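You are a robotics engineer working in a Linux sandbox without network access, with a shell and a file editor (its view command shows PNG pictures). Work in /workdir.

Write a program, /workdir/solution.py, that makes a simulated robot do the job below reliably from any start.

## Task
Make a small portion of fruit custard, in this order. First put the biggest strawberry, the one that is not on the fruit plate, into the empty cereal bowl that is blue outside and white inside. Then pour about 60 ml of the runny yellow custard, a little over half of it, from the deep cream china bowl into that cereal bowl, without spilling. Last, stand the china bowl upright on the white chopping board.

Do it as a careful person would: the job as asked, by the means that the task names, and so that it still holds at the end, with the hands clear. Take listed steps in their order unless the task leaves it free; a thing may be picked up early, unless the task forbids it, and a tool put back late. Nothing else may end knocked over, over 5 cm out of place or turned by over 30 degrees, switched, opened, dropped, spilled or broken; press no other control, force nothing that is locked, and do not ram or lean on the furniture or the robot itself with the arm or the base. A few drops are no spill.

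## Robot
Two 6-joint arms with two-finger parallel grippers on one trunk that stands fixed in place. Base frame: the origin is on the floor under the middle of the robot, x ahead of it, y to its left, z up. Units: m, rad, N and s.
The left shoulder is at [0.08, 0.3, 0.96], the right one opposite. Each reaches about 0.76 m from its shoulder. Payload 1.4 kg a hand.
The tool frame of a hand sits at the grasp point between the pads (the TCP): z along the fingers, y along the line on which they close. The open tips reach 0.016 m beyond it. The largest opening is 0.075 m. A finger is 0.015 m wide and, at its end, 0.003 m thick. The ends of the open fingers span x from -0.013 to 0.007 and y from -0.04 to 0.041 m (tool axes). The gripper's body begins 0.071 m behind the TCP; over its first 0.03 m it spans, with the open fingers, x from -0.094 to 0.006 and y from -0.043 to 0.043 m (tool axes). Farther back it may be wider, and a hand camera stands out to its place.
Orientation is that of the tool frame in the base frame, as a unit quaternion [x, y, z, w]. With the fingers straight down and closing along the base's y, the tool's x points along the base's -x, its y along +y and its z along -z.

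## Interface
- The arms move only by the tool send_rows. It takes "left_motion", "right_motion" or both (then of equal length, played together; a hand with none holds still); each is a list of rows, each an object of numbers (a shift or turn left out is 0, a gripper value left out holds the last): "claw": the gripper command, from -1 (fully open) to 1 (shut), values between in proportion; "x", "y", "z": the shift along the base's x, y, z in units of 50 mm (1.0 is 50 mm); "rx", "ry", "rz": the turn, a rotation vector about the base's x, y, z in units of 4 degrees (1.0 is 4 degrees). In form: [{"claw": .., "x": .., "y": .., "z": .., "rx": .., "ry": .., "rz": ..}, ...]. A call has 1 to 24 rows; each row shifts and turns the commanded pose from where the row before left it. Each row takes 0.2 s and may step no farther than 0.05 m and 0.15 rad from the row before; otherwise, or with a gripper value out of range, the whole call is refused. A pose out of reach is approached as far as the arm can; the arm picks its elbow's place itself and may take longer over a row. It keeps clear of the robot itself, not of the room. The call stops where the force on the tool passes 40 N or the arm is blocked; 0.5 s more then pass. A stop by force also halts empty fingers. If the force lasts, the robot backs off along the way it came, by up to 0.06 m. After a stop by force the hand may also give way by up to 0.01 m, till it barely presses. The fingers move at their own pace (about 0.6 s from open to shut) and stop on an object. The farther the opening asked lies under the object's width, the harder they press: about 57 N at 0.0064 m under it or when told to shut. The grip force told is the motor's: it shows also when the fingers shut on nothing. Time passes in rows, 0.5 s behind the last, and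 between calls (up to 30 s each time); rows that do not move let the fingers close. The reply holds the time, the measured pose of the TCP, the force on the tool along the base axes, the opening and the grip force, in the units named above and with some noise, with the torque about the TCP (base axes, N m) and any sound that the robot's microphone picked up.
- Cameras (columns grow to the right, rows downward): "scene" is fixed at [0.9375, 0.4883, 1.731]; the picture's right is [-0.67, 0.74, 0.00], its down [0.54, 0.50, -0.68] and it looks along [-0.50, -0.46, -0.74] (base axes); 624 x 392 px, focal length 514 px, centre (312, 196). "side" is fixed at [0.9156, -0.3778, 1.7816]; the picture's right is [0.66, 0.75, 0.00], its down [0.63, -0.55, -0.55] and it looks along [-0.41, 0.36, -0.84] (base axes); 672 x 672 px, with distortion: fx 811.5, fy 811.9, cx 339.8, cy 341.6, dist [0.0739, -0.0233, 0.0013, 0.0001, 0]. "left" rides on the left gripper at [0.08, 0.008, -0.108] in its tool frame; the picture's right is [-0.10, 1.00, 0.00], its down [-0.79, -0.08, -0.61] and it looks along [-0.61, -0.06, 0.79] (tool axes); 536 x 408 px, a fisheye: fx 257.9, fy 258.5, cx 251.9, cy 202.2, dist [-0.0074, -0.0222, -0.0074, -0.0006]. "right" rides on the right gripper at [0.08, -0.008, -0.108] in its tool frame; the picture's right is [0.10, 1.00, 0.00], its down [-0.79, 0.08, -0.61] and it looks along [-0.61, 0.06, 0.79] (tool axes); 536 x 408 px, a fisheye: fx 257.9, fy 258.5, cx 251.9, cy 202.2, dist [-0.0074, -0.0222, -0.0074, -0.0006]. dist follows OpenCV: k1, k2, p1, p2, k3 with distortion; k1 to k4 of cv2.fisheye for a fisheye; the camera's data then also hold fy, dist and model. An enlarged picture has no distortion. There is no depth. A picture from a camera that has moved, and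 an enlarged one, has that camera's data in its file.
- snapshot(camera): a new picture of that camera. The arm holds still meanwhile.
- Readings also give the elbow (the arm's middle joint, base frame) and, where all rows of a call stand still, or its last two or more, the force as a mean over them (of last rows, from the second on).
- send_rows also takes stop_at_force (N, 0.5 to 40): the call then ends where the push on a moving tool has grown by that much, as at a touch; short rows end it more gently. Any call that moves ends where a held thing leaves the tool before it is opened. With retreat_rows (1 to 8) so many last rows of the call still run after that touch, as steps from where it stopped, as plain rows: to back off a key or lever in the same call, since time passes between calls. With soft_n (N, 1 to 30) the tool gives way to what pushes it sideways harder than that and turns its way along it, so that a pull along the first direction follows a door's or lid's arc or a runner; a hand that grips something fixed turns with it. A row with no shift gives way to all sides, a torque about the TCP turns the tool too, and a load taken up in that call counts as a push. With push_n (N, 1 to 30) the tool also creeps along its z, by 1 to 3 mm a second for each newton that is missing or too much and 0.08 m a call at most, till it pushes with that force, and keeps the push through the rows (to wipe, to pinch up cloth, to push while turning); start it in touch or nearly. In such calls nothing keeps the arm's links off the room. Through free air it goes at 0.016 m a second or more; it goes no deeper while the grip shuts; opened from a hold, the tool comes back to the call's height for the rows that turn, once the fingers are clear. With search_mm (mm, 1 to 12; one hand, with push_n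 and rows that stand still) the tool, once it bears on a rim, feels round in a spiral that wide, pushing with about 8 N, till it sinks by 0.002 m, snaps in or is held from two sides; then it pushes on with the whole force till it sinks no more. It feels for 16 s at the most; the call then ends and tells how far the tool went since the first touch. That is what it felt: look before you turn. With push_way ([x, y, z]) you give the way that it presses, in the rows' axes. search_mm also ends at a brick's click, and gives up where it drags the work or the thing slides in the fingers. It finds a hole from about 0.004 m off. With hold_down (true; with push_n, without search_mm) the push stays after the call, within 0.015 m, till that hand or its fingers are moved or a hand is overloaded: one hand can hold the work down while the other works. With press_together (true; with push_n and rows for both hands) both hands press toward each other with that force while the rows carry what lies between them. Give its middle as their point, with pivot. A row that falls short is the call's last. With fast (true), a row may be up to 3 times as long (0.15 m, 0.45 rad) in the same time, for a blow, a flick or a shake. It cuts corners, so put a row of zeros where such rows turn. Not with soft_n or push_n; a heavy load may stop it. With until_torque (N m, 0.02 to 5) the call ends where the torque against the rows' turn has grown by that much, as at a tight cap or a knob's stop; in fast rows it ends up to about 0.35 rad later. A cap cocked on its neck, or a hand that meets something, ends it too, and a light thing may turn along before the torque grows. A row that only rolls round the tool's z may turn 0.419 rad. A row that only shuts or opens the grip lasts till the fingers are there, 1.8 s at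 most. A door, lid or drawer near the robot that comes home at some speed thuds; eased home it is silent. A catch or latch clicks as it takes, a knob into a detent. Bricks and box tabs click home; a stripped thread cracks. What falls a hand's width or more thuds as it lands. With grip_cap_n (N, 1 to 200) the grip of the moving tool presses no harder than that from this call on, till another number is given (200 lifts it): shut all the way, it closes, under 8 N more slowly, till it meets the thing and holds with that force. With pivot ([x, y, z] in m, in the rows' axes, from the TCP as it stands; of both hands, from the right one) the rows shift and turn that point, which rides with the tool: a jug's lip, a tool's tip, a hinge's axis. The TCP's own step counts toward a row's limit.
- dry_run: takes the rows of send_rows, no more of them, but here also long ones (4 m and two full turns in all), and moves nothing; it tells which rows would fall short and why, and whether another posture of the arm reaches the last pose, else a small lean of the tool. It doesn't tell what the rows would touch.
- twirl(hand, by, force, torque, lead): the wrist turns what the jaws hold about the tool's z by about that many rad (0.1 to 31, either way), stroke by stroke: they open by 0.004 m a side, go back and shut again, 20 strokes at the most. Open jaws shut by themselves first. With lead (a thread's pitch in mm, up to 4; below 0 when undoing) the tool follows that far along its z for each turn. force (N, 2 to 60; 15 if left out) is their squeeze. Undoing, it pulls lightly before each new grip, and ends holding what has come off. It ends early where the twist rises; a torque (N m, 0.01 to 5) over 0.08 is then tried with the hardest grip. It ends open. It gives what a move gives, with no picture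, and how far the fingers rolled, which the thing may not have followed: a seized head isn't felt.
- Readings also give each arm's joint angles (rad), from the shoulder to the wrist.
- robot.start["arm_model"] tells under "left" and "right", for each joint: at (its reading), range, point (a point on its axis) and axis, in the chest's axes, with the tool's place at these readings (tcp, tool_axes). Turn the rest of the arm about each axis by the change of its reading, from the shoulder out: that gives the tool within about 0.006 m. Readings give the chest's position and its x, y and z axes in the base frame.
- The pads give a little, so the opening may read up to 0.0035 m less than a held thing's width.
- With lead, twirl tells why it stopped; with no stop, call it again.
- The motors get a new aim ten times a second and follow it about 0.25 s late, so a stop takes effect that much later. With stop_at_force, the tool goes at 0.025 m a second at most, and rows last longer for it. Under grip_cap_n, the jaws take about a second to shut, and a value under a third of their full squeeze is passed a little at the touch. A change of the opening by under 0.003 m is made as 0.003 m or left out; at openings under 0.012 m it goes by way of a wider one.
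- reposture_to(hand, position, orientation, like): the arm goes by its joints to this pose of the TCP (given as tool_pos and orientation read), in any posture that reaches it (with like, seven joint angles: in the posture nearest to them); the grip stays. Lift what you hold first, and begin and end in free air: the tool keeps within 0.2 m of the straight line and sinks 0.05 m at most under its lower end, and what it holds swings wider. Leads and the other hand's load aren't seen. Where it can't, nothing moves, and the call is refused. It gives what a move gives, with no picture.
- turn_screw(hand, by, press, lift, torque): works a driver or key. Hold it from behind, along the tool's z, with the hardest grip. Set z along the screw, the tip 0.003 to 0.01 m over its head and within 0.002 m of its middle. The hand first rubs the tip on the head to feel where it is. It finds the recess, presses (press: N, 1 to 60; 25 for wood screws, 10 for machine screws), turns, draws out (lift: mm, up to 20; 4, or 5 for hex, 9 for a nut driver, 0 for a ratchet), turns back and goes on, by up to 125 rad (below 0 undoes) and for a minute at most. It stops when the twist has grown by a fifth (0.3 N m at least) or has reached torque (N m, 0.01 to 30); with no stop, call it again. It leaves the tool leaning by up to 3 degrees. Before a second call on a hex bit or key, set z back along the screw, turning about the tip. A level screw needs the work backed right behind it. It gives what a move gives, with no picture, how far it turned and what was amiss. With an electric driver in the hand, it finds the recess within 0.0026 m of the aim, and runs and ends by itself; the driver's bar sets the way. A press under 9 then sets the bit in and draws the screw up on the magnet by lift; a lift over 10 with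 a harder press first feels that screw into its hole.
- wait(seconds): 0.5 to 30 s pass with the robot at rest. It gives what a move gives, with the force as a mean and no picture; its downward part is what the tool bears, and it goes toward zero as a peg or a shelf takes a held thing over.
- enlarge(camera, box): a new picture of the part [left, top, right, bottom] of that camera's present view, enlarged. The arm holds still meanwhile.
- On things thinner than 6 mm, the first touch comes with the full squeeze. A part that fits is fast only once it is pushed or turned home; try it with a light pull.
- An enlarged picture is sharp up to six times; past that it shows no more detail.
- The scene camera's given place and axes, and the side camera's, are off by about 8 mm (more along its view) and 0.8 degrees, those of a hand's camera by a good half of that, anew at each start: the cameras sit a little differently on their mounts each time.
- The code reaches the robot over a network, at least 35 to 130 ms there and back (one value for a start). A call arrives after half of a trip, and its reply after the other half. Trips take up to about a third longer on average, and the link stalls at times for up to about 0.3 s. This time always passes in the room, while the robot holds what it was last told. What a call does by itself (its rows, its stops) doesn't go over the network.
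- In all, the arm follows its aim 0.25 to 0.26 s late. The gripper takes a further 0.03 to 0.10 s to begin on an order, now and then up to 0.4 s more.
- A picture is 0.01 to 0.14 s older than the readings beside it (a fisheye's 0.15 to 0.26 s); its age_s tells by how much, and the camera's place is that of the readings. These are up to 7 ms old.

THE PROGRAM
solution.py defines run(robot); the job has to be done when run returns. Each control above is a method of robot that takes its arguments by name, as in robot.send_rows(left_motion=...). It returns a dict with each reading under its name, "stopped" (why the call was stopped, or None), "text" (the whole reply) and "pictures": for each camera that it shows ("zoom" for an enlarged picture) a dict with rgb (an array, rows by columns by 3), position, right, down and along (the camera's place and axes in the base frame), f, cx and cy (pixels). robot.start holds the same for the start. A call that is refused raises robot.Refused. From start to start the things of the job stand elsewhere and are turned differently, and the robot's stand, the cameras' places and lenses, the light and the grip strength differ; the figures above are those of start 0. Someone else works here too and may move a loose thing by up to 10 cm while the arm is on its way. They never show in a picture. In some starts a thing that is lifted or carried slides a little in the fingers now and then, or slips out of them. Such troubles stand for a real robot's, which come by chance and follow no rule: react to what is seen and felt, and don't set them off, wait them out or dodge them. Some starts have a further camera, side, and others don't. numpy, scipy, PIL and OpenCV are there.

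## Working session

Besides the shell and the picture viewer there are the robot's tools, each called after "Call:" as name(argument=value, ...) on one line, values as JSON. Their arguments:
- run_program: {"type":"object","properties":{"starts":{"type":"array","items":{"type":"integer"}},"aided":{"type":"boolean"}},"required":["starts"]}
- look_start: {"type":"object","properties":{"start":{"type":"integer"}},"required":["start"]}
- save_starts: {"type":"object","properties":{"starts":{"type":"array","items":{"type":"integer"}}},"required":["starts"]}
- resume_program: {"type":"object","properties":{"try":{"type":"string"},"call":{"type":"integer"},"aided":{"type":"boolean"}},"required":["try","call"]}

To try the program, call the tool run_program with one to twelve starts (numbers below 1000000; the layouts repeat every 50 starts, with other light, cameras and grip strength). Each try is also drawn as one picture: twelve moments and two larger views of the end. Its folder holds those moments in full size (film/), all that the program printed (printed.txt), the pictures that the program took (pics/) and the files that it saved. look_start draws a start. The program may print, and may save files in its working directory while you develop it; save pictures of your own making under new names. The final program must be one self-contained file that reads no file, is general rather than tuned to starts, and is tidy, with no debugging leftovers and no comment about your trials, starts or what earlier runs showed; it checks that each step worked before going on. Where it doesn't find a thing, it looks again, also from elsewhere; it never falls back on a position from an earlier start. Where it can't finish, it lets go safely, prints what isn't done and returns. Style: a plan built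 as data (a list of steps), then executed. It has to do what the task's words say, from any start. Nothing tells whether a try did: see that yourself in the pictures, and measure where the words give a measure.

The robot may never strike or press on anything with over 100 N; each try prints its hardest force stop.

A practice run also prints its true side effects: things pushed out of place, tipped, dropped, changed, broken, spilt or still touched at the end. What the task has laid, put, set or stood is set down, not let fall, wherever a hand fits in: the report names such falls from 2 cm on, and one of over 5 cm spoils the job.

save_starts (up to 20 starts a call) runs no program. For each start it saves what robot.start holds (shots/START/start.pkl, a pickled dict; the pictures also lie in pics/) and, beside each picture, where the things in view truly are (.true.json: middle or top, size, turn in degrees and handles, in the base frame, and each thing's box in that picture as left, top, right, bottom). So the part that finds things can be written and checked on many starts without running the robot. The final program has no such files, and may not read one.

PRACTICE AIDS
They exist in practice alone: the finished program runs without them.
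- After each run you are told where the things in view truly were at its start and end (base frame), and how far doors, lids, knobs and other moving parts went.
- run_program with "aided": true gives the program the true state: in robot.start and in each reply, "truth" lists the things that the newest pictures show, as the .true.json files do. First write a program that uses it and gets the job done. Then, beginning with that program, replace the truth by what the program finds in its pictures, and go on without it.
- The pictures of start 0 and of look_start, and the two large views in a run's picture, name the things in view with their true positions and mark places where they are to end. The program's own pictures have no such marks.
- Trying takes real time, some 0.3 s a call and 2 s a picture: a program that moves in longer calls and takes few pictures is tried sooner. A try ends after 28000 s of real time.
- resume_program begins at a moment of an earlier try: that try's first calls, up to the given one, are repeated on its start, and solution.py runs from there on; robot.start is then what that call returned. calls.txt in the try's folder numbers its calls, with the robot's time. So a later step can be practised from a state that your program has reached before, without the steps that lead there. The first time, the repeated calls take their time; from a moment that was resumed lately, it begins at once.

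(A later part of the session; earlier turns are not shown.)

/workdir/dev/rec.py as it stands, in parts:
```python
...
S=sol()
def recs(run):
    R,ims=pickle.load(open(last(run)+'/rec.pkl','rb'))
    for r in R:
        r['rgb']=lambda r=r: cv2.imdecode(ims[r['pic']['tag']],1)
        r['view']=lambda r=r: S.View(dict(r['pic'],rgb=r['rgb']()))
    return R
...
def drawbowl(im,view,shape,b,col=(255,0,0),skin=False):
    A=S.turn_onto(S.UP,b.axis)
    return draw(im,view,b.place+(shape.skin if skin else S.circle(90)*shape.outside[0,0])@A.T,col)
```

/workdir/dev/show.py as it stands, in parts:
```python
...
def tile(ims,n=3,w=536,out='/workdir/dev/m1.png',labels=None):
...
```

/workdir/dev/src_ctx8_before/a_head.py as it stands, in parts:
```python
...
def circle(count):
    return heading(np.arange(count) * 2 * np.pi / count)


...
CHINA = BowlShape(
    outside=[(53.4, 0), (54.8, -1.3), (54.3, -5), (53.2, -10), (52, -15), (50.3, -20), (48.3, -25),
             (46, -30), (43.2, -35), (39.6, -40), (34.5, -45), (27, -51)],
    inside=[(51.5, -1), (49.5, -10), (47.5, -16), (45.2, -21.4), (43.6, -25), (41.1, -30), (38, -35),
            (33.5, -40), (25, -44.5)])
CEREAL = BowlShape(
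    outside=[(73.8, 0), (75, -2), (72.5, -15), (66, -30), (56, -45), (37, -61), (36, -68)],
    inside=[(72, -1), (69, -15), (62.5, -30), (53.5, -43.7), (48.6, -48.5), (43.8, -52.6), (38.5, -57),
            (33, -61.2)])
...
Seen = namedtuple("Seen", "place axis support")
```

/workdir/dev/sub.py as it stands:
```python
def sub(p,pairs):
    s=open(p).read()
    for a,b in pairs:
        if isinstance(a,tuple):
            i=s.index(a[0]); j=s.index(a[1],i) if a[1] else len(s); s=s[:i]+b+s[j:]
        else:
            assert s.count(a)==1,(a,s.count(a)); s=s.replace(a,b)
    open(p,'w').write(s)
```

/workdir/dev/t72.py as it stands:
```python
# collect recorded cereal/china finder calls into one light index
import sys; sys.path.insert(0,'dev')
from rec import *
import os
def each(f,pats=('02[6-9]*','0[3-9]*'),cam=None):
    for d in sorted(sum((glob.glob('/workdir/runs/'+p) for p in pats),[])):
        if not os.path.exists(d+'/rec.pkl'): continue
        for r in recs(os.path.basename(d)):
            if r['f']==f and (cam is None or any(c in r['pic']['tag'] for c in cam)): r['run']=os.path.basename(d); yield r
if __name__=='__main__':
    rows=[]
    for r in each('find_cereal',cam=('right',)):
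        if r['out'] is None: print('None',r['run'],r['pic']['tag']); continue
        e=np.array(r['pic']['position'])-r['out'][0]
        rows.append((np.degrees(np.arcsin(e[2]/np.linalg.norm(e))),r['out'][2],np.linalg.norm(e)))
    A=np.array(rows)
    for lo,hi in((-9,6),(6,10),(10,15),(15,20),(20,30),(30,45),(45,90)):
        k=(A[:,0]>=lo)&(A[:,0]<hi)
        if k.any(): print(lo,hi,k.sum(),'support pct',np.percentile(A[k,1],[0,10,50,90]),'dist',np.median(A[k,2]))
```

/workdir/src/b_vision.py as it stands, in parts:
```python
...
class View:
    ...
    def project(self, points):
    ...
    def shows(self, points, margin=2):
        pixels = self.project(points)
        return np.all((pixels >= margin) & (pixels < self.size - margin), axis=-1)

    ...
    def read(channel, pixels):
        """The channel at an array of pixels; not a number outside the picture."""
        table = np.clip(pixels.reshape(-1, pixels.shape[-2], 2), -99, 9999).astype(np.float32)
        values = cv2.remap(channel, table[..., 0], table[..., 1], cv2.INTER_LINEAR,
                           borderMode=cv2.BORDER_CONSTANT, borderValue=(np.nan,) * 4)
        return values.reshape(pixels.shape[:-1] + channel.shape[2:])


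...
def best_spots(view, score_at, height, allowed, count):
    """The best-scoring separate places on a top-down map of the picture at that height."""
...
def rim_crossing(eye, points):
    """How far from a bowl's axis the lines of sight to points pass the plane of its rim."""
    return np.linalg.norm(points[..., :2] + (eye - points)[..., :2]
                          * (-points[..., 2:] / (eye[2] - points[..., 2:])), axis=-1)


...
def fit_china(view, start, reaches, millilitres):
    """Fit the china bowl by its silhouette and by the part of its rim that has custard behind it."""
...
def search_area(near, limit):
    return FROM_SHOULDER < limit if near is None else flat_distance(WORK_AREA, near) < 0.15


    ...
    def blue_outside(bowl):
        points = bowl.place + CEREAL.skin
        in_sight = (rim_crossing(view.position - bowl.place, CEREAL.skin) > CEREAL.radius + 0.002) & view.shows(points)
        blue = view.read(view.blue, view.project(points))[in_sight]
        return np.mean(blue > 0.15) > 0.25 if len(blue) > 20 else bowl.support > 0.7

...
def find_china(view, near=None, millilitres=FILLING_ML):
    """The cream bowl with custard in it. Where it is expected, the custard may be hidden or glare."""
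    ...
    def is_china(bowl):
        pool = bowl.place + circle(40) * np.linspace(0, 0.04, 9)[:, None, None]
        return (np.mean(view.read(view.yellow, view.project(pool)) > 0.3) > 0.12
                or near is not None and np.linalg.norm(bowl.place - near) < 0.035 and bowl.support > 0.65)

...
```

View /workdir/runs/057_start961064/film.png

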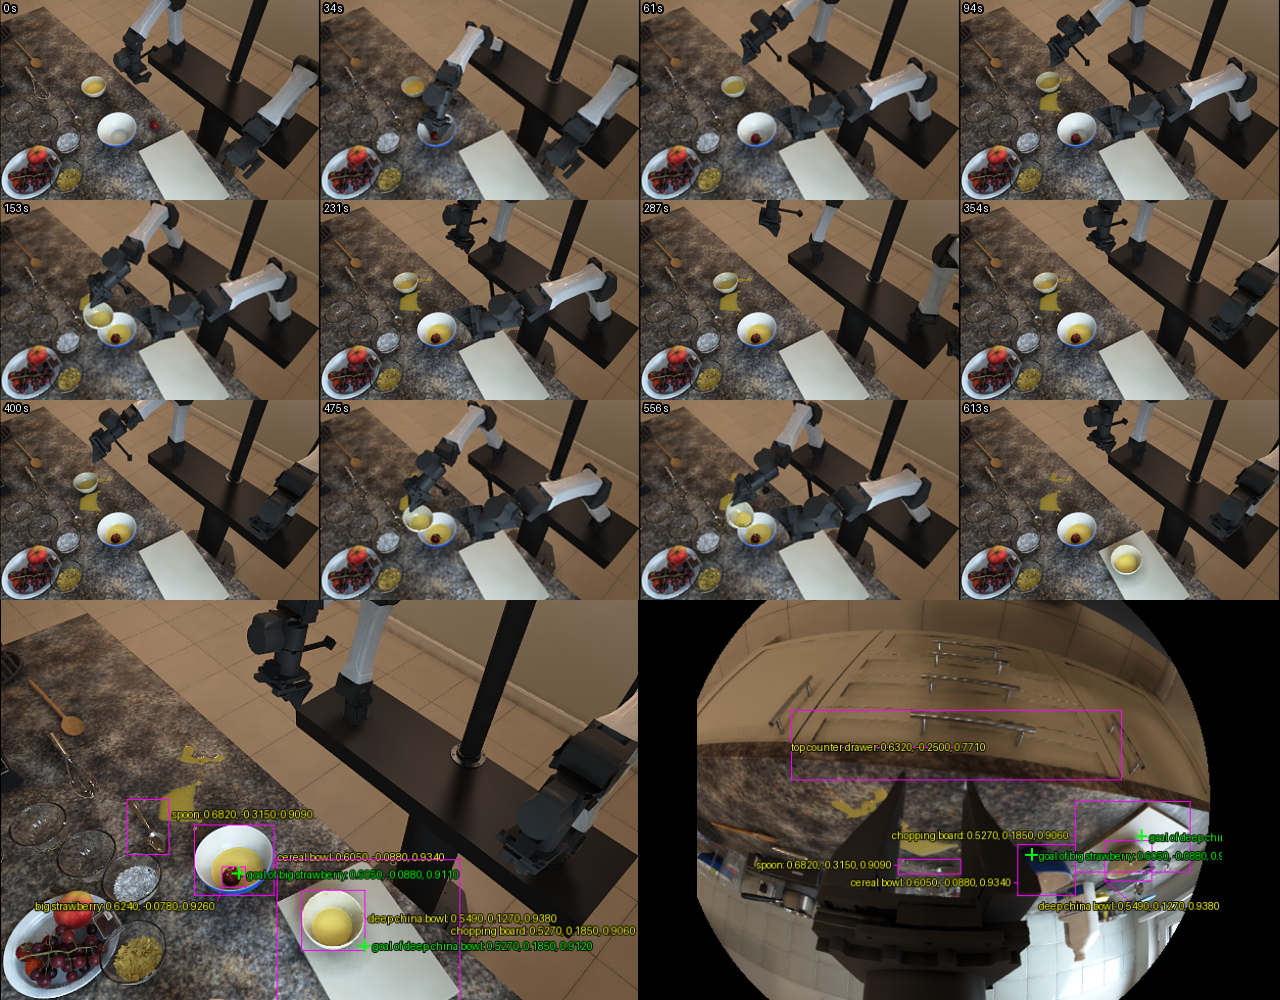

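```bash
cd /workdir && grep -n "find_china" runs/057_start961064/log.txt | sed -n 18,60p | cut -c1-150; cat src/b_vision.py
```

```text
147: 168.8      find_china 139_left [627.4 -146.2 1037.6] tilt 4.1 sup 0.78
152: 170.4      find_china 143_left [626.6 -148.5 1040.1] tilt 0.6 sup 0.79
154: 173.0      find_china 145_left [626.2 -148.3 1040.1] tilt 0.5 sup 0.79
156: 175.2      find_china 147_left [626.1 -148.1 1040.5] tilt 0.5 sup 0.74
174: 206.2      find_china 172_left [626.2 -147.2 1039.0] tilt 1.4 sup 0.76
185: 231.1      find_china 190_scene None
188: 237.7      find_china 193_scene None
191: 244.9      find_china 195_left None
194: 252.7      find_china 198_left None
197: 260.3      find_china 201_left None
200: 268.4      find_china 204_right None
203: 275.8      find_china 207_right None
206: 281.6      find_china 210_right None
208: 282.8      find_china 213_scene None
211: 286.7      find_china 216_scene None
214: 294.4      find_china 218_left [551.1 -45.5 1024.2] tilt 4.8 sup 0.67
220: 300.3      find_china 223_right None
221: 302.3      find_china 225_right None
222: 302.3      find_china 226_scene None
225: 308.2      find_china 229_scene None
228: 316.8      find_china 231_left None
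231: 324.8      find_china 234_left None
234: 332.3      find_china 237_left None
237: 339.4      find_china 240_right None
240: 346.8      find_china 243_right None
243: 352.4      find_china 246_right None
245: 353.6      find_china 249_scene None
248: 357.6      find_china 252_scene None
251: 365.0      find_china 254_left None
254: 372.6      find_china 257_left None
257: 380.2      find_china 260_left None
260: 387.6      find_china 263_right None
263: 395.2      find_china 266_right [553.3 -400.7 971.1] tilt 5.7 sup 0.68
268: 399.8      find_china 271_right [558.5 -397.6 950.6] tilt 0.2 sup 0.96
273: 402.5      find_china 275_right [558.5 -396.3 951.1] tilt 0.6 sup 0.89
293: 427.7      find_china 294_left [622.7 -156.4 1031.5] tilt 6.8 sup 0.72
298: 429.6      find_china 298_left [626.4 -142.4 1042.0] tilt 0.1 sup 0.78
300: 432.2      find_china 300_left [627.5 -144.1 1042.1] tilt 0.2 sup 0.81
302: 434.5      find_china 302_left [627.4 -143.9 1042.3] tilt 0.1 sup 0.76
319: 465.6      find_china 327_left [627.9 -142.5 1040.0] tilt 1.8 sup 0.72
321: 468.1      find_china 329_left [627.4 -144.9 1040.4] tilt 1.8 sup 0.76
323: 470.4      find_china 331_left [627.7 -145.1 1040.2] tilt 1.9 sup 0.73
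340: 501.2      find_china 356_left [627.6 -146.0 1041.1] tilt 0.8 sup 0.79

# ---------------------------------------------------------------- pictures

class View:
    """A picture with its camera and the colour measures that the finders use."""

    def __init__(self, picture):
        self.position = np.array(picture["position"], float)
        axes = np.column_stack([picture["right"], picture["down"], picture["along"]])
        self.axes = Rotation.from_matrix(axes).as_matrix()
        self.focal = np.array([picture["f"], picture.get("fy", picture["f"])])
        self.centre = np.array([picture["cx"], picture["cy"]]) - 0.5
        self.model, self.dist = picture.get("model"), picture.get("dist")
        self.size = np.array(picture["rgb"].shape[1::-1])
        rgb = cv2.GaussianBlur(picture["rgb"].astype(np.float32), (0, 0), 0.8)
        red, green, blue = np.moveaxis(rgb, -1, 0)
        self.log = np.log(rgb + 10)
        self.light = np.log(red + 10)
        self.yellow = (np.minimum(red, green) - blue) / ((red + green) / 2 + 10)
        self.red = (red - np.maximum(green, blue)) / (red + 10)
        self.blue = (blue - np.maximum(red, 0.7 * green)) / (blue + 10)

    def turn_about(self, point, turn):
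        self.position = point + turn @ (self.position - point)
        self.axes = turn @ self.axes

    def project(self, points):
        local = (np.asarray(points, float) - self.position) @ self.axes
        across, ahead = local[..., :2], local[..., 2:]
        k = self.dist
        if self.model == "fisheye":
            angle = np.arctan2(np.linalg.norm(across, axis=-1, keepdims=True), ahead)
            s = np.minimum(angle ** 2, 1.7)
            plane = unit(across) * angle * (1 + s * (k[0] + s * (k[1] + s * (k[2] + s * k[3]))))
            plane = np.where(angle > 1.1, 10.0, plane)
        else:
            plane = across / np.maximum(ahead, 1e-3)
            if self.model:
                s = np.minimum(np.sum(plane ** 2, axis=-1, keepdims=True), 1)
                plane = plane * (1 + s * (k[0] + s * (k[1] + s * k[4])))
        return plane * self.focal + self.centre

    def shows(self, points, margin=2):
        pixels = self.project(points)
        return np.all((pixels >= margin) & (pixels < self.size - margin), axis=-1)

    @staticmethod
    def read(channel, pixels):
        """The channel at an array of pixels; not a number outside the picture."""
        table = np.clip(pixels.reshape(-1, pixels.shape[-2], 2), -99, 9999).astype(np.float32)
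        values = cv2.remap(channel, table[..., 0], table[..., 1], cv2.INTER_LINEAR,
                           borderMode=cv2.BORDER_CONSTANT, borderValue=(np.nan,) * 4)
        return values.reshape(pixels.shape[:-1] + channel.shape[2:])


CELL = 0.004
WORK_AREA = np.stack(np.meshgrid(np.arange(0.20, 0.92, CELL), np.arange(-0.70, 0.70, CELL), [0.0],
                                 indexing="ij"), axis=-1)[:, :, 0]
SHOULDERS = np.array([[0.08, 0.3, 0.96], [0.08, -0.3, 0.96]])
FROM_SHOULDER = np.min([flat_distance(WORK_AREA, s) for s in SHOULDERS], axis=0)


def masked_mean(values, kernel, least=0.5):
    """Mean of a top-down map under a kernel; not a number where too little of it is in view."""
    kernel = kernel.astype(np.float32) / kernel.sum()
    seen = np.isfinite(values).astype(np.float32)
    total, share = (cv2.filter2D(m, -1, kernel, borderType=cv2.BORDER_CONSTANT)
                    for m in (np.nan_to_num(values), seen))
    return np.where(share > least, total / np.maximum(share, 1e-3), np.nan)


def ring_mean(values, inner, outer):
    steps = np.arange(-int(outer / CELL) - 1, int(outer / CELL) + 2) * CELL
    distance = np.hypot(*np.meshgrid(steps, steps))
    return masked_mean(values, (distance >= inner) & (distance <= outer))


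def best_spots(view, score_at, height, allowed, count):
    """The best-scoring separate places on a top-down map of the picture at that height."""
    scores = score_at(view.project(WORK_AREA + UP * height))
    scores = np.where(allowed & np.isfinite(scores), scores, 0)
    spots = []
    while len(spots) < count and scores.max() > 0:
        spots.append(WORK_AREA[np.unravel_index(scores.argmax(), scores.shape)] + UP * height)
        scores[flat_distance(WORK_AREA, spots[-1]) < 0.05] = 0
    return spots


def find_edges(view, channel, points, next_points, middle, reach):
    """For points on an outline: the nearest strong edge in the picture, its normal and its strength."""
    pixels = view.project(points)
    along = unit(view.project(next_points) - pixels)
    normals = np.column_stack([along[:, 1], -along[:, 0]])
    normals *= np.sign(np.sum((pixels - view.project(middle)) * normals, axis=1, keepdims=True))
    steps = np.arange(-np.ceil(reach) - 1, np.ceil(reach) + 1.1, 0.5)
    profile = view.read(channel, pixels[:, None] + steps[:, None] * normals[:, None])
    drop = np.nan_to_num(profile[:, :-4] - profile[:, 4:])
    if drop.ndim == 3:
        drop = np.linalg.norm(drop * [0.7, 0.7, 0.4], axis=-1)
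    steps = steps[2:-2]
    peak = np.clip((drop * np.exp(-0.5 * (steps / steps[-1]) ** 2)).argmax(axis=1), 1, len(steps) - 2)
    before, top, after = (drop[np.arange(len(drop)), peak + k] for k in (-1, 0, 1))
    shift = steps[peak] + 0.25 * np.clip((before - after) / np.minimum(before - 2 * top + after, -1e-6), -2, 2)
    return pixels + shift[:, None] * normals, normals, top


def fit_outline(view, shape, outlines, start, reaches, tilt_doubt):
    """Move a bowl's model until its outlines lie on edges in the picture.

    outlines(eye) gives (channel, points, next points) in the bowl's frame for a camera at eye.
    The tilt is bounded, since a rim looks the same when it is tilted over to the other side of the camera.
    """
    upright = turn_onto(UP, start.axis)
    x, limits = np.concatenate([start.place, [0, 0]]), np.array([np.inf] * 3 + [0.4] * 2)

    def frame(x):
        return upright @ rot([x[3], x[4], 0])

    for reach in reaches:
        rim, axes = x[:3], frame(x)
        scale = np.ptp(view.project(rim + circle(16) * shape.radius @ axes.T), axis=0).max() / (2 * shape.radius)
        if not view.shows(rim, -50) or scale > 1e4:
            return Seen(start.place, start.axis, 0.0)
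        parts = [(points, *find_edges(view, channel, rim + points @ axes.T, rim + onward @ axes.T,
                                      rim + points.mean(axis=0) @ axes.T, max(reach * scale, 2.5)))
                 for channel, points, onward in outlines((view.position - rim) @ axes) if len(points) > 5]
        model, found, normals, strength = (np.concatenate(column) for column in zip(*parts))
        weight = np.clip(strength / 0.15, 0, 1)

        def misses(x):
            return np.sum((view.project(x[:3] + model @ frame(x).T) - found) * normals, axis=1)

        softness = max(0.6, reach * scale / 6)
        x = least_squares(
            lambda x: np.concatenate([softness * np.arctan(misses(x) / softness) * weight, x[3:] / tilt_doubt]),
            x, x_scale=[0.01, 0.01, 0.01, 0.1, 0.1], bounds=(-limits, limits), max_nfev=20).x
    confirmed = (np.abs(misses(x)) < max(1.0, 0.0007 * scale)) & (strength > 0.05)
    return Seen(x[:3], frame(x)[:, 2], confirmed.mean())


def rim_crossing(eye, points):
    """How far from a bowl's axis the lines of sight to points pass the plane of its rim."""
    return np.linalg.norm(points[..., :2] + (eye - points)[..., :2]
                          * (-points[..., 2:] / (eye[2] - points[..., 2:])), axis=-1)


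def silhouette(shape, eye):
    """Points along the outline that a bowl shows to a camera at eye, and points just after them."""
    sight = (shape.skin - eye) @ turn_onto(UP, unit(-eye))
    flat = sight[:, :2] / sight[:, 2:]
    hull = cv2.convexHull(flat.astype(np.float32), returnPoints=False)[:, 0]
    hull = np.append(hull, hull[0])
    length = np.concatenate([[0], np.cumsum(np.linalg.norm(np.diff(flat[hull], axis=0), axis=1))])
    marks = np.linspace(0, length[-1], 120, endpoint=False)
    return [np.column_stack([np.interp(m, length, c) for c in shape.skin[hull].T])
            for m in (marks, marks + length[-1] / 500)]


def fit_cereal(view, start, reaches):
    """Fit the cereal bowl by its white rim; seen from the side, by the near part of that and by its silhouette."""
    rim = circle(120) * CEREAL.outside[0, 0] - UP * 0.0004

    def outlines(eye):
        if angle_between(eye, UP) < 60 * DEG:
            return [(view.light, rim, np.roll(rim, -1, axis=0))]
        points, onward = silhouette(CEREAL, eye)
        near = unit(rim) @ unit(at_height(eye, 0)) > 0.2
        far = (points[:, 2] >= -0.004) & (points @ at_height(eye, 0) < 0)
        flanks = (-0.047 < points[:, 2]) & (points[:, 2] < -0.004)
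        return [(view.light, rim[near], np.roll(rim, -1, axis=0)[near]), (view.log, points[far], onward[far]),
                (view.blue, points[flanks], onward[flanks])]

    return fit_outline(view, CEREAL, outlines, start, reaches, tilt_doubt=0.15)


def fit_china(view, start, reaches, millilitres):
    """Fit the china bowl by its silhouette and by the part of its rim that has custard behind it."""
    level = CHINA.level_of(millilitres)
    lip = circle(120) * CHINA.inside[0, 0] + UP * CHINA.inside[0, 1]

    def outlines(eye):
        behind = lip + (lip - eye) * (level - lip[0, 2]) / min(lip[0, 2] - eye[2], -1e-4)
        edged = flat_distance(behind, 0) < CHINA.inner_radius(level) - 0.005
        return [(view.log, *silhouette(CHINA, eye)), (view.yellow, lip[edged], np.roll(lip, -1, axis=0)[edged])]

    return fit_outline(view, CHINA, outlines, start, reaches, tilt_doubt=0.1)


def custard_in(view, shape, bowl, up):
    """Millilitres under the level line at which a bowl's inner wall turns yellow; None without such a line."""
    axes = turn_onto(UP, bowl.axis)
    wall = circle(120) * shape.inner_radius(shape.levels)[:, None, None] + UP * shape.levels[:, None, None]
    in_sight = rim_crossing((view.position - bowl.place) @ axes, wall) < shape.inside[0, 0] - 0.003
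    yellow = np.where(in_sight, view.read(view.yellow, view.project(bowl.place + wall @ axes.T)), np.nan)
    height = wall @ (up @ axes)
    step = np.clip(yellow[:-12] - yellow[12:], -0.3, 0.3)
    usable = np.isfinite(step) & (height[12:] - height[:-12] > 0.0005)
    borders = np.arange(-0.07, 0, 0.0002)
    total, count = (np.histogram(height[6:-6][usable], borders, weights=w)[0] for w in (step[usable], None))
    line = total / np.maximum(count, 50)
    if line.max() < 0.04:
        return None
    weight = np.maximum(line - 0.6 * line.max(), 0) * (np.abs(np.arange(len(line)) - line.argmax()) <= 6)
    return shape.millilitres(np.average(borders[1:] - 0.0001, weights=weight), angle_between(bowl.axis, up))


def search_area(near, limit):
    return FROM_SHOULDER < limit if near is None else flat_distance(WORK_AREA, near) < 0.15


def upright_bowls(view, score, fit, reaches, height, sunk, near, limit):
    """Bowls fitted where one is expected, else at the best spots for a score that looks that far sunk under the rim.

    The expected place is also tried with the short reaches alone, which clutter behind the bowl cannot lead astray.
    """
    def plausible(bowl):
        in_place = (bowl.support > 0.66 and flat_distance(SHOULDERS, bowl.place).min() < limit if near is None
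                    else bowl.support > 0.55 and flat_distance(bowl.place, near) < 0.18)
        return in_place and angle_between(bowl.axis, UP) < 20 * DEG and abs(bowl.place[2] - height) < 0.08

    bowls = [] if near is None else [fit(Seen(near, UP, 0), reaches[first:]) for first in (0, 2)]
    if all(bowl.support < 0.7 for bowl in filter(plausible, bowls)):
        bowls += [fit(Seen(spot + UP * sunk, UP, 0), reaches) for z in height - sunk + np.array([-0.015, 0, 0.015])
                  for spot in best_spots(view, score, z, search_area(near, limit), 2)]
    return sorted(filter(plausible, bowls), key=lambda bowl: -bowl.support)


def find_cereal(view, near=None):
    """The bowl that is white inside and blue outside."""
    def score(pixels):
        light, blue = view.read(view.light, pixels), np.clip(view.read(view.blue, pixels) - 0.1, 0, 0.3)
        paler = np.minimum(ring_mean(light, 0.058, 0.071), ring_mean(light, 0, 0.058) + 0.3)
        bluer = ring_mean(blue, 0.075, 0.092) - 2 * ring_mean(blue, 0, 0.072)
        return paler - ring_mean(light, 0.078, 0.092) + 12 * bluer

    def blue_outside(bowl):
        points = bowl.place + CEREAL.skin
        in_sight = (rim_crossing(view.position - bowl.place, CEREAL.skin) > CEREAL.radius + 0.002) & view.shows(points)
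        blue = view.read(view.blue, view.project(points))[in_sight]
        return np.mean(blue > 0.15) > 0.25 if len(blue) > 20 else bowl.support > 0.7

    bowls = upright_bowls(view, score, partial(fit_cereal, view), (0.016, 0.010, 0.005, 0.003, 0.002),
                          CEREAL_Z, 0, near, limit=0.84)
    return next(filter(blue_outside, bowls), None)


def find_china(view, near=None, millilitres=FILLING_ML):
    """The cream bowl with custard in it. Where it is expected, the custard may be hidden or glare."""
    def score(pixels):
        yellow = np.clip(view.read(view.yellow, pixels), 0, 0.6)
        pool = sum(ring_mean(yellow, 0, radius) for radius in (0.02, 0.032, 0.044)) / 3
        return pool - 0.5 * np.maximum(ring_mean(yellow, 0.060, 0.076), 0.2)

    def is_china(bowl):
        pool = bowl.place + circle(40) * np.linspace(0, 0.04, 9)[:, None, None]
        return (np.mean(view.read(view.yellow, view.project(pool)) > 0.3) > 0.12
                or near is not None and np.linalg.norm(bowl.place - near) < 0.035 and bowl.support > 0.65)

    bowls = upright_bowls(view, score, partial(fit_china, view, millilitres=millilitres),
                          (0.010, 0.007, 0.004, 0.002, 0.0015),
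                          CHINA_Z if near is None else near[2], -CHINA.level_of(millilitres) / 2, near, limit=0.70)
    return next(filter(is_china, bowls), None)


def berry_in(view, cereal):
    inside = cereal.place + circle(40) * np.linspace(0.005, 0.045, 9)[:, None, None] + UP * (CEREAL.floor + 0.025)
    return np.mean(view.read(view.red, view.project(inside)) > 0.35) > 0.03


def red_blob(view, spot):
    """Direction and apparent radius (rad) of the red patch that the camera sees at spot."""
    sight = spot - view.position
    steps = np.linspace(-1, 1, 121) * 2.6 * BERRY_RADIUS / np.linalg.norm(sight)
    frame = turn_onto(UP, unit(sight))
    rays = np.stack(np.meshgrid(steps, steps, [1.0]), axis=-1)[:, :, 0] @ frame.T
    red = np.nan_to_num(view.read(view.red, view.project(view.position + rays)))
    redness = red / max(np.percentile(red[45:76, 45:76], 85), 0.45)
    core = cv2.morphologyEx((redness > 0.62).astype(np.uint8), cv2.MORPH_OPEN, np.ones((5, 5), np.uint8))
    contours = cv2.findContours(core, cv2.RETR_EXTERNAL, cv2.CHAIN_APPROX_NONE)[0]
    if not contours:
        return None
    # The outline also takes in the thin red edge that the leaves cut off from the core.
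    middle, radius = cv2.minEnclosingCircle(max(contours, key=cv2.contourArea))
    points = cv2.findNonZero((redness > 0.54).astype(np.uint8))
    moments = cv2.moments(cv2.convexHull(points[np.linalg.norm(points[:, 0] - middle, axis=1) < 1.15 * radius]))
    x, y = (np.interp(moments[m] / moments["m00"], np.arange(121), steps) for m in ("m10", "m01"))
    return unit(frame @ [x, y, 1]), np.sqrt(moments["m00"] / np.pi) * (steps[1] - steps[0])


def find_berry(view, near=None):
    """The strawberry that lies by itself on the counter; its distance follows from its height and size."""
    def score(pixels):
        red = np.clip((view.read(view.red, pixels) - 0.3) / 0.2, 0, 1)
        return ring_mean(red, 0, 0.016) - 4 * ring_mean(red, 0.040, 0.075) - 0.3

    for spot in best_spots(view, score, BERRY_Z, search_area(near, 0.70), 3):
        blob = red_blob(view, spot)
        if blob is None:
            continue
        ray, radius = blob
        by_size, by_height = BERRY_RADIUS / np.sin(radius), (BERRY_Z - view.position[2]) / ray[2]
        if 0.7 < by_size / by_height < 1.4:
            weights = [(0.04 * by_size) ** -2, (0.005 / ray[2]) ** -2]
            return Seen(view.position + ray * np.average([by_size, by_height], weights=weights), UP, 1.0)
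    return None


def find_board(view, near=None):
    """The chopping board: an even, pale rectangle of its size, with nothing of the kind around it.

    A poor likeness, as of a board that is half hidden, counts only where the board is expected.
    """
    pixels = view.project(WORK_AREA + UP * BOARD_Z)
    light, tinted = view.read(view.log[..., 1].copy(), pixels), np.abs(view.read(view.yellow, pixels))
    rough = np.minimum(np.abs(light - cv2.medianBlur(np.nan_to_num(light), 5)), 0.06)
    pale = np.clip(light - np.nanpercentile(light, 50) - 0.2, -0.3, 0.5) - 8 * rough - np.maximum(tinted - 0.15, 0)
    pale = np.nan_to_num(pale).astype(np.float32)
    x, y = np.meshgrid(*[np.arange(-52, 53) * CELL] * 2, indexing="ij")
    yaws = np.arange(0, 180, 3) * DEG

    def likeness(yaw):
        beyond = np.maximum(np.abs(x * np.cos(yaw) + y * np.sin(yaw)) - BOARD_SIZE[0] / 2,
                            np.abs(y * np.cos(yaw) - x * np.sin(yaw)) - BOARD_SIZE[1] / 2)
        inside, border, around, farther = (band / np.float32(band.sum()) for band in (
            (low <= beyond) & (beyond < high) for low, high in ((-1, 0), (-0.015, 0), (0, 0.015), (0.005, 0.02))))
        return (cv2.filter2D(pale, -1, inside + border - around, borderType=cv2.BORDER_CONSTANT)
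                - 4.7 * cv2.filter2D(np.clip(pale, 0, 0.3), -1, farther, borderType=cv2.BORDER_CONSTANT))

    scores, least = np.array([likeness(yaw) for yaw in yaws]) * search_area(near, 0.72), 0.5
    if near is not None and scores.max() < least:
        scores, least = scores * (flat_distance(WORK_AREA, near) < 0.02), 0.1
    turn, row, column = np.unravel_index(scores.argmax(), scores.shape)
    board = Seen(WORK_AREA[row, column] + UP * BOARD_Z, heading(yaws[turn]), scores.max())
    return board if board.support > least else None


def fingertip_pixel(view, guess, outward, slant):
    """The tip of a dark finger that rises from the picture's lower edge, searched around guess."""
    pixels = np.stack(np.meshgrid(*[np.arange(-25, 25.1, 0.5)] * 2), axis=-1) + guess
    share = np.linspace(0, 1, 8)[:, None]
    edges = [(np.zeros((4, 2)), [0, -1]),
             ([-3 * outward, 4] + share * [30 * slant, 30], [-outward, 0]),
             ([2 * outward, 1] + share * [18 * outward + 26 * slant, 25], [0.8 * outward, -0.6])]
    light = view.log.mean(axis=-1)
    contrast = sum(np.clip(view.read(light, pixels + point + 2 * np.array(normal))
                           - view.read(light, pixels + point - 2 * np.array(normal)), -1, 0.5)
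                   for points, normal in edges for point in points)
    return pixels[np.unravel_index(np.nanargmax(contrast), contrast.shape)]


def camera_offset(view, position, axes):
    """How far a hand camera sits from its stated place (tool axes), told by the open fingertips."""
    tips = position + np.array([[0.0064, -0.039, 0.0153], [0.0064, 0.039, 0.0153]]) @ axes.T
    slant = -axes[:, 0] @ view.axes[:, 0]
    seen = [fingertip_pixel(view, guess, outward, slant) for guess, outward in zip(view.project(tips), (-1, 1))]
    fit = least_squares(lambda shift: np.append(view.project(tips - axes @ shift) - seen, shift / 0.005),
                        np.zeros(3), x_scale=0.001)
    return fit.x if np.abs(fit.fun).max() < 3.5 else np.zeros(3)
```

```bash
cd /workdir && cat dev/rec.py dev/show.py dev/t74.py; cat > dev/t82.py <<'E'
import sys; sys.path.insert(0,'dev')
from rec import *
from show import tile
R=recs('057_start961064')
print(type(R), len(R))
E
python3 dev/t82.py
```

```text
import sys,pickle,glob,numpy as np,cv2,importlib.util,types
sys.path.insert(0,'/workdir/dev')
from show import tile,last
np.set_printoptions(suppress=True,linewidth=200,precision=3)
def sol():
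    src=''.join(open(f).read() for f in sorted(glob.glob('/workdir/src/[a-y]_*.py')))
    m=types.ModuleType('S'); exec(compile(src,'S','exec'),m.__dict__); return m
S=sol()
def recs(run):
    R,ims=pickle.load(open(last(run)+'/rec.pkl','rb'))
    for r in R:
        r['rgb']=lambda r=r: cv2.imdecode(ims[r['pic']['tag']],1)
        r['view']=lambda r=r: S.View(dict(r['pic'],rgb=r['rgb']()))
    return R
def draw(im,view,pts,col=(255,0,0)):
    for p in view.project(pts.reshape(-1,3)):
        if np.all(np.abs(p)<5000): cv2.circle(im,(int(p[0]*16),int(p[1]*16)),10,col,-1,cv2.LINE_AA,4)
    return im
def drawbowl(im,view,shape,b,col=(255,0,0),skin=False):
    A=S.turn_onto(S.UP,b.axis)
    return draw(im,view,b.place+(shape.skin if skin else S.circle(90)*shape.outside[0,0])@A.T,col)
import sys,pickle,glob,numpy as np,cv2
def tile(ims,n=3,w=536,out='/workdir/dev/m1.png',labels=None):
    T=[]
    for i,im in enumerate(ims):
        s=w/im.shape[1]; t=cv2.resize(np.ascontiguousarray(im),None,fx=s,fy=s,interpolation=cv2.INTER_AREA) if s!=1 else im.copy()
        if labels: cv2.putText(t,str(labels[i]),(4,16),0,0.5,(255,0,255),1)
        T.append(t)
    rows=[]
    for i in range(0,len(T),n):
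        h=max(t.shape[0] for t in T[i:i+n]); r=np.zeros((h,w*n,3),np.uint8)
        for j,t in enumerate(T[i:i+n]): r[:t.shape[0],j*w:j*w+t.shape[1]]=t
        rows.append(r)
    cv2.imwrite(out,np.vstack(rows)[:,:,::-1])
def last(pat='*'): return sorted(glob.glob(f'/workdir/runs/{pat}'))[-1]
# regression of the bowl finders against recorded results: t74.py finder cams stride
import sys; sys.path.insert(0,'dev')
from t72 import *
import time
f=sys.argv[1]; cams=sys.argv[2].split(','); stride=int(sys.argv[3]); pats=sys.argv[4].split(',') if len(sys.argv)>4 else ('02[6-9]*','0[3-9]*')
rows=[]; t0=time.time()
for i,r in enumerate(each(f,pats,cams)):
    if i%stride and r['out'] is not None and r['out'][2]>0.7: continue
    v=r['view'](); b=getattr(S,f)(v,*r['args']); o=r['out'] and S.Seen(*r['out'])
    t=r['truth'][0]; t=None if t is None else t+S.UP*(0.034 if f=='find_cereal' else 0.025)
    d=lambda b: 'None' if b is None else 'err %s tilt %.1f sup %.2f'%(((b.place-t)*1000).round() if t is not None else '',S.angle_between(b.axis,S.UP)/S.DEG,b.support)
    if (b is None)!=(o is None) or b is not None and (np.linalg.norm(b.place-o.place)>0.004 or S.angle_between(b.axis,o.axis)>2*S.DEG): print(r['run'][:3],r['run'][9:],r['pic']['tag'],'OLD',d(o),'NEW',d(b),flush=True)
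    if b is not None and o is not None: rows.append((np.linalg.norm(b.place-o.place)*1000,S.angle_between(b.axis,o.axis)/S.DEG,b.support-o.support))
print(len(rows),'pct 10/50/90 of (mm, deg, dsupport)',np.percentile(rows,[10,50,90],axis=0).T.round(2).tolist(),'%.0fs'%(time.time()-t0))
<class 'list'> 151
```

```bash
cd /workdir && cat > dev/t82.py <<'E'
import sys; sys.path.insert(0,'dev')
from rec import *
R=[r for r in recs('057_start961064') if r['f']=='find_china' and r['pic']['tag'] in ('190_scene','193_scene','207_right','210_right','218_left','266_right')]
true=np.array([0.5585,-0.3965,0.951])
ims=[]
for r in R:
    v=r['view'](); im=r['rgb']().copy()
    print(r['pic']['tag'], r['args'], r['out'])
    b=S.find_china(v,true,r['args'][1]); print('   with near',b)
    b=S.fit_china(v,S.Seen(true,S.UP,0),(0.010,0.007,0.004,0.002,0.0015),r['args'][1]); print('   fit',b)
    pool = b.place + S.circle(40) * np.linspace(0, 0.04, 9)[:, None, None]
    print('   pool',np.mean(v.read(v.yellow, v.project(pool)) > 0.3))
    ims.append(im)
tile(ims,3,536,labels=[r['pic']['tag'] for r in R])
E
python3 dev/t82.py
```

```text
190_scene [None, np.float64(31.674606246450978)] None
   with near Seen(place=array([ 0.563, -0.378,  0.976]), axis=array([-0.01 , -0.013,  1.   ]), support=np.float64(0.9791666666666666))
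   fit Seen(place=array([ 0.563, -0.378,  0.976]), axis=array([-0.01 , -0.013,  1.   ]), support=np.float64(0.9722222222222222))
   pool 0.32222222222222224
193_scene [None, np.float64(31.674606246450978)] None
   with near Seen(place=array([ 0.564, -0.376,  0.978]), axis=array([-0.009, -0.018,  1.   ]), support=np.float64(0.9791666666666666))
   fit Seen(place=array([ 0.564, -0.376,  0.978]), axis=array([-0.009, -0.018,  1.   ]), support=np.float64(0.9791666666666666))
   pool 0.3055555555555556
207_right [None, np.float64(31.674606246450978)] None
   with near Seen(place=array([ 0.557, -0.4  ,  0.964]), axis=array([0.006, 0.008, 1.   ]), support=np.float64(0.6583333333333333))
   fit Seen(place=array([ 0.556, -0.4  ,  0.966]), axis=array([0.019, 0.024, 1.   ]), support=np.float64(0.6416666666666667))
   pool 0.6055555555555555
210_right [None, np.float64(31.674606246450978)] None
   with near None
   fit Seen(place=array([ 0.561, -0.395,  0.951]), axis=array([-0.017, -0.05 ,  0.999]), support=np.float64(0.33098591549295775))
   pool 0.0
218_left [None, np.float64(31.674606246450978)] (array([ 0.551, -0.045,  1.024]), array([-0.036,  0.076,  0.996]), np.float64(0.6666666666666666))
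   with near None
   fit Seen(place=array([ 0.558, -0.397,  0.951]), axis=array([0., 0., 1.]), support=np.float64(0.0))
   pool 0.0
266_right [None, np.float64(31.674606246450978)] (array([ 0.553, -0.401,  0.971]), array([-0.005,  0.099,  0.995]), np.float64(0.6833333333333333))
   with near Seen(place=array([ 0.553, -0.401,  0.971]), axis=array([-0.005,  0.099,  0.995]), support=np.float64(0.6833333333333333))
   fit Seen(place=array([ 0.553, -0.401,  0.971]), axis=array([-0.006,  0.098,  0.995]), support=np.float64(0.675))
   pool 0.5583333333333333
```

View /workdir/dev/m1.png

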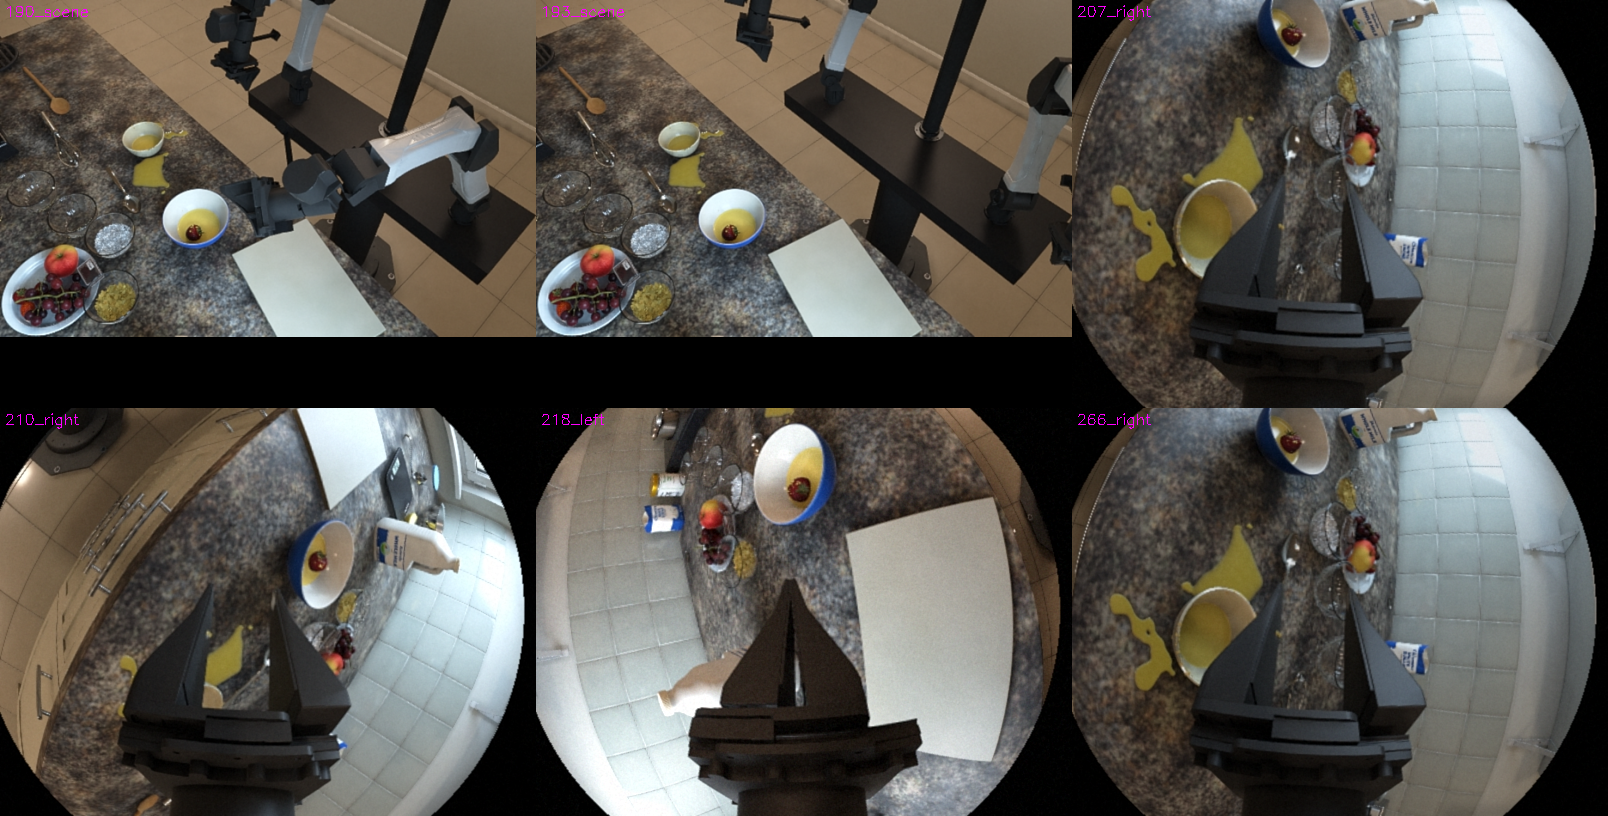

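```bash
cd /workdir && cp -r src dev/src_ctx10_a && python3 - <<'E'
import sys; sys.path.insert(0,'dev')
from sub import sub
sub('src/b_vision.py',[
("""                  for spot in best_spots(view, score, z, search_area(near, limit), 2)]
    return sorted(filter(plausible, bowls), key=lambda bowl: -bowl.support)
""","""                  for spot in best_spots(view, score, z, search_area(near, limit), 4 if near is None else 2)]
    return sorted(filter(plausible, bowls), key=lambda bowl: -bowl.support)


def blue_share(view, shape, bowl):
    \"\"\"How much of a bowl's outside looks blue; not a number where too little of it is in sight.\"\"\"
    points = bowl.place + shape.skin
    in_sight = (rim_crossing(view.position - bowl.place, shape.skin) > shape.radius + 0.002) & view.shows(points)
    blue = view.read(view.blue, view.project(points))[in_sight]
    return np.mean(blue > 0.15) if len(blue) > 20 else np.nan
"""),
("""    def blue_outside(bowl):
        points = bowl.place + CEREAL.skin
        in_sight = (rim_crossing(view.position - bowl.place, CEREAL.skin) > CEREAL.radius + 0.002) & view.shows(points)
        blue = view.read(view.blue, view.project(points))[in_sight]
        return np.mean(blue > 0.15) > 0.25 if len(blue) > 20 else bowl.support > 0.7
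""","""    def blue_outside(bowl):
        share = blue_share(view, CEREAL, bowl)
        return bowl.support > 0.7 if np.isnan(share) else share > 0.25
"""),
("""    def is_china(bowl):
        pool""","""    def is_china(bowl):
        if blue_share(view, CHINA, bowl) > 0.25:
            return False
        pool"""),
])
E
cat dev/t72.py | head -30
cat > dev/t83.py <<'E'
import sys; sys.path.insert(0,'dev')
from t72 import *
rows=[]
for r in each('find_china',('02[6-9]*','0[3-9]*'),['left','right','scene','side']):
    if r['out'] is None: continue
    v=r['view'](); o=S.Seen(*r['out'])
    s=S.blue_share(v,S.CHINA,o); rows.append(s)
    if s>0.1: print(r['run'],r['pic']['tag'],o.place,round(o.support,2),round(s,2))
rows=np.array(rows); print(len(rows),np.isnan(rows).sum(),np.nanpercentile(rows,[50,90,99,99.9,100]))
E
time python3 dev/t83.py
```

```text
# collect recorded cereal/china finder calls into one light index
import sys; sys.path.insert(0,'dev')
from rec import *
import os
def each(f,pats=('02[6-9]*','0[3-9]*'),cam=None):
    for d in sorted(sum((glob.glob('/workdir/runs/'+p) for p in pats),[])):
        if not os.path.exists(d+'/rec.pkl'): continue
        for r in recs(os.path.basename(d)):
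            if r['f']==f and (cam is None or any(c in r['pic']['tag'] for c in cam)): r['run']=os.path.basename(d); yield r
if __name__=='__main__':
    rows=[]
    for r in each('find_cereal',cam=('right',)):
        if r['out'] is None: print('None',r['run'],r['pic']['tag']); continue
        e=np.array(r['pic']['position'])-r['out'][0]
        rows.append((np.degrees(np.arcsin(e[2]/np.linalg.norm(e))),r['out'][2],np.linalg.norm(e)))
    A=np.array(rows)
    for lo,hi in((-9,6),(6,10),(10,15),(15,20),(20,30),(30,45),(45,90)):
        k=(A[:,0]>=lo)&(A[:,0]<hi)
        if k.any(): print(lo,hi,k.sum(),'support pct',np.percentile(A[k,1],[0,10,50,90]),'dist',np.median(A[k,2]))
026_start1903 039_scene [ 0.564 -0.301  0.966] 0.76 0.17
033_start871428 041_scene [ 0.453 -0.278  0.964] 0.77 0.15
041_start40763 033_side [ 0.582 -0.306  0.959] 0.78 0.23
041_start40776 262_side [0.601 0.221 0.958] 0.87 0.12
042_start15275 009_side [ 0.429 -0.192  0.952] 0.75 0.17
042_start16738 016_scene [ 0.52  -0.33   0.938] 0.81 0.12
042_start16738 031_scene [ 0.514 -0.287  0.974] 0.84 0.11
042_start28156 047_scene [ 0.589 -0.245  0.965] 0.9 0.15
042_start695509 017_scene [ 0.618 -0.363  1.   ] 0.76 0.2
043_start22737 032_scene [ 0.443 -0.267  0.963] 0.67 0.31
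043_start45069 009_side [ 0.54  -0.368  0.955] 0.84 0.14
043_start45069 025_side [ 0.54  -0.373  0.952] 0.71 0.33
043_start6900 013_scene [ 0.548 -0.322  0.955] 0.85 0.16
056_start26569 028_side [ 0.523 -0.39   0.963] 0.69 0.19
056_start33707 054_side [ 0.55  -0.254  0.96 ] 0.67 0.33
057_start961064 218_left [ 0.551 -0.045  1.024] 0.67 0.69
2810 58 [0.    0.    0.057 0.317 0.695]
real	0m25.860s
user	0m23.453s
sys	0m2.316s
```

```bash
cd /workdir && sed -i 's/if blue_share(view, CHINA, bowl) > 0.25:/if blue_share(view, CHINA, bowl) > 0.45:/' src/b_vision.py && (timeout 560 python3 dev/t74.py find_china scene,side 4 > /tmp/a.txt 2>&1 & timeout 560 python3 dev/t74.py find_cereal scene,side 4 > /tmp/b.txt 2>&1; wait); wc -l /tmp/a.txt /tmp/b.txt; cut -c1-150 /tmp/a.txt | tail -40; cut -c1-150 /tmp/b.txt | tail -30
```

```text
 11 /tmp/a.txt
  2 /tmp/b.txt
 13 total
026 1600 120_scene OLD err [1. 3. 0.] tilt 4.7 sup 0.82 NEW err [ 7.  9. 16.] tilt 1.0 sup 0.84
030 6130 146_scene OLD None NEW err [-15.  45. -69.] tilt 2.3 sup 0.72
057 961064 190_scene OLD None NEW err  tilt 0.9 sup 0.98
057 961064 193_scene OLD None NEW err  tilt 1.2 sup 0.98
057 961064 213_scene OLD None NEW err  tilt 0.9 sup 1.00
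057 961064 216_scene OLD None NEW err  tilt 1.3 sup 0.98
057 961064 226_scene OLD None NEW err  tilt 1.0 sup 1.00
057 961064 229_scene OLD None NEW err  tilt 1.2 sup 0.99
057 961064 249_scene OLD None NEW err  tilt 0.9 sup 1.00
057 961064 252_scene OLD None NEW err  tilt 1.2 sup 0.98
263 pct 10/50/90 of (mm, deg, dsupport) [[0.0, 0.0, 0.1], [0.0, 0.0, 0.03], [0.0, 0.0, 0.0]] 179s
033 870408 030_scene OLD err [-24.   3.   9.] tilt 6.7 sup 0.68 NEW err [-25.   6.   1.] tilt 2.7 sup 0.68
256 pct 10/50/90 of (mm, deg, dsupport) [[0.0, 0.0, 0.0], [0.0, 0.0, 0.0], [0.0, 0.0, 0.0]] 142s
```

```bash
cd /workdir && cat > dev/t82.py <<'E'
import sys; sys.path.insert(0,'dev')
from rec import *
ims=[]
for run,tag in (('030_start6130','146_scene'),('026_start1600','120_scene')):
  for r in recs(run):
    if r['f']=='find_china' and r['pic']['tag']==tag:
        v=r['view'](); im=r['rgb']().copy(); b=S.find_china(v,*r['args']); print(r['args'],r['truth'],b, v.position)
        im=drawbowl(im,v,S.CHINA,b); ims.append(im)
tile(ims,2,800)
E
python3 dev/t82.py; grep -n -B8 -A8 "146_scene" runs/030_start6130/log.txt | cut -c1-170
```

```text
[array([0.537, 0.096, 0.963]), np.float64(47.2577942775096)] (array([0.535, 0.09 , 0.938]), 0) Seen(place=array([0.52 , 0.135, 0.894]), axis=array([-0.028, -0.03 ,  0.999]), support=np.float64(0.7246376811594203)) [ 0.722 -0.535  1.818]
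[array([0.556, 0.191, 0.963]), np.float64(42.399071136210935)] (array([0.554, 0.187, 0.938]), 0) Seen(place=array([0.561, 0.196, 0.979]), axis=array([ 0.013, -0.012,  1.   ]), support=np.float64(0.8416666666666667)) [0.928 0.424 1.772]
139- 167.3      find_board 130_scene [516.0 152.0 912.0] tilt 90.0 sup 0.50 err [0.0 -4.0 0.0] truetilt 0
140- 167.3      find_board 131_side [516.0 156.0 912.0] tilt 90.0 sup 0.47 err [0.0 0.0 0.0] truetilt 0
141- 172.0   settle (calls 133-133) right to [542.6 42.4 973.2] miss [-1.5 1.7 1.6] [ 0.1 -0.3 -0.3] elbow 1.32
142- 180.0   touch_down (calls 134-141) z-h 20 21 15 10 7 2 -0 -0 -0 TRUE china [534.0 90.0 938.0] tilt 2
143- 180.0   before open [544.8 47.5 955.1] w 0.0067  TRUE big straw [599.0 -105.0 926.0] tilt 0  TRUE china [534.0 90.0 938.0] tilt 2  TRUE cereal bowl [586.0 -104.0 934
144- 181.2    WIDTH call 142 send_rows 0.0067 -> 0.0366 [0.5467, 0.0494, 0.9615]
145- 183.4   settle (calls 143-143) right to [526.9 34.7 995.1] miss [5.1 3.4 -0.7] [ 0.8 -0.6 -0.1] elbow 1.42
146- 189.2   swing (calls 145-145) right at [246.2 -405.8 1032.5] dq [-0.01 -0.01 -0.02  0.02  0.   -0.  ]
147: 189.2      find_china 146_scene None
148- 189.2      find_china 147_side [536.1 88.0 963.1] tilt 4.0 sup 0.80 err [1.1 -2.0 0.1] truetilt 0
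149- 189.2      find_board 147_side [516.0 156.0 912.0] tilt 90.0 sup 0.76 err [0.0 0.0 0.0] truetilt 0
150- 189.2 STEP result True
151- 189.2 STEP clear the hands call 147
152- 191.7   swing (calls 148-148) right at [274.2 -300.2 1026.3] dq [ 0.    0.   -0.    0.01 -0.   -0.  ]
153- 193.3   swing (calls 149-149) left at [292.4 310.0 1010.3] dq [-0.03 -0.01  0.01  0.   -0.   -0.02]
154- 193.3 STEP result True
155- 193.3 cpu 14
```

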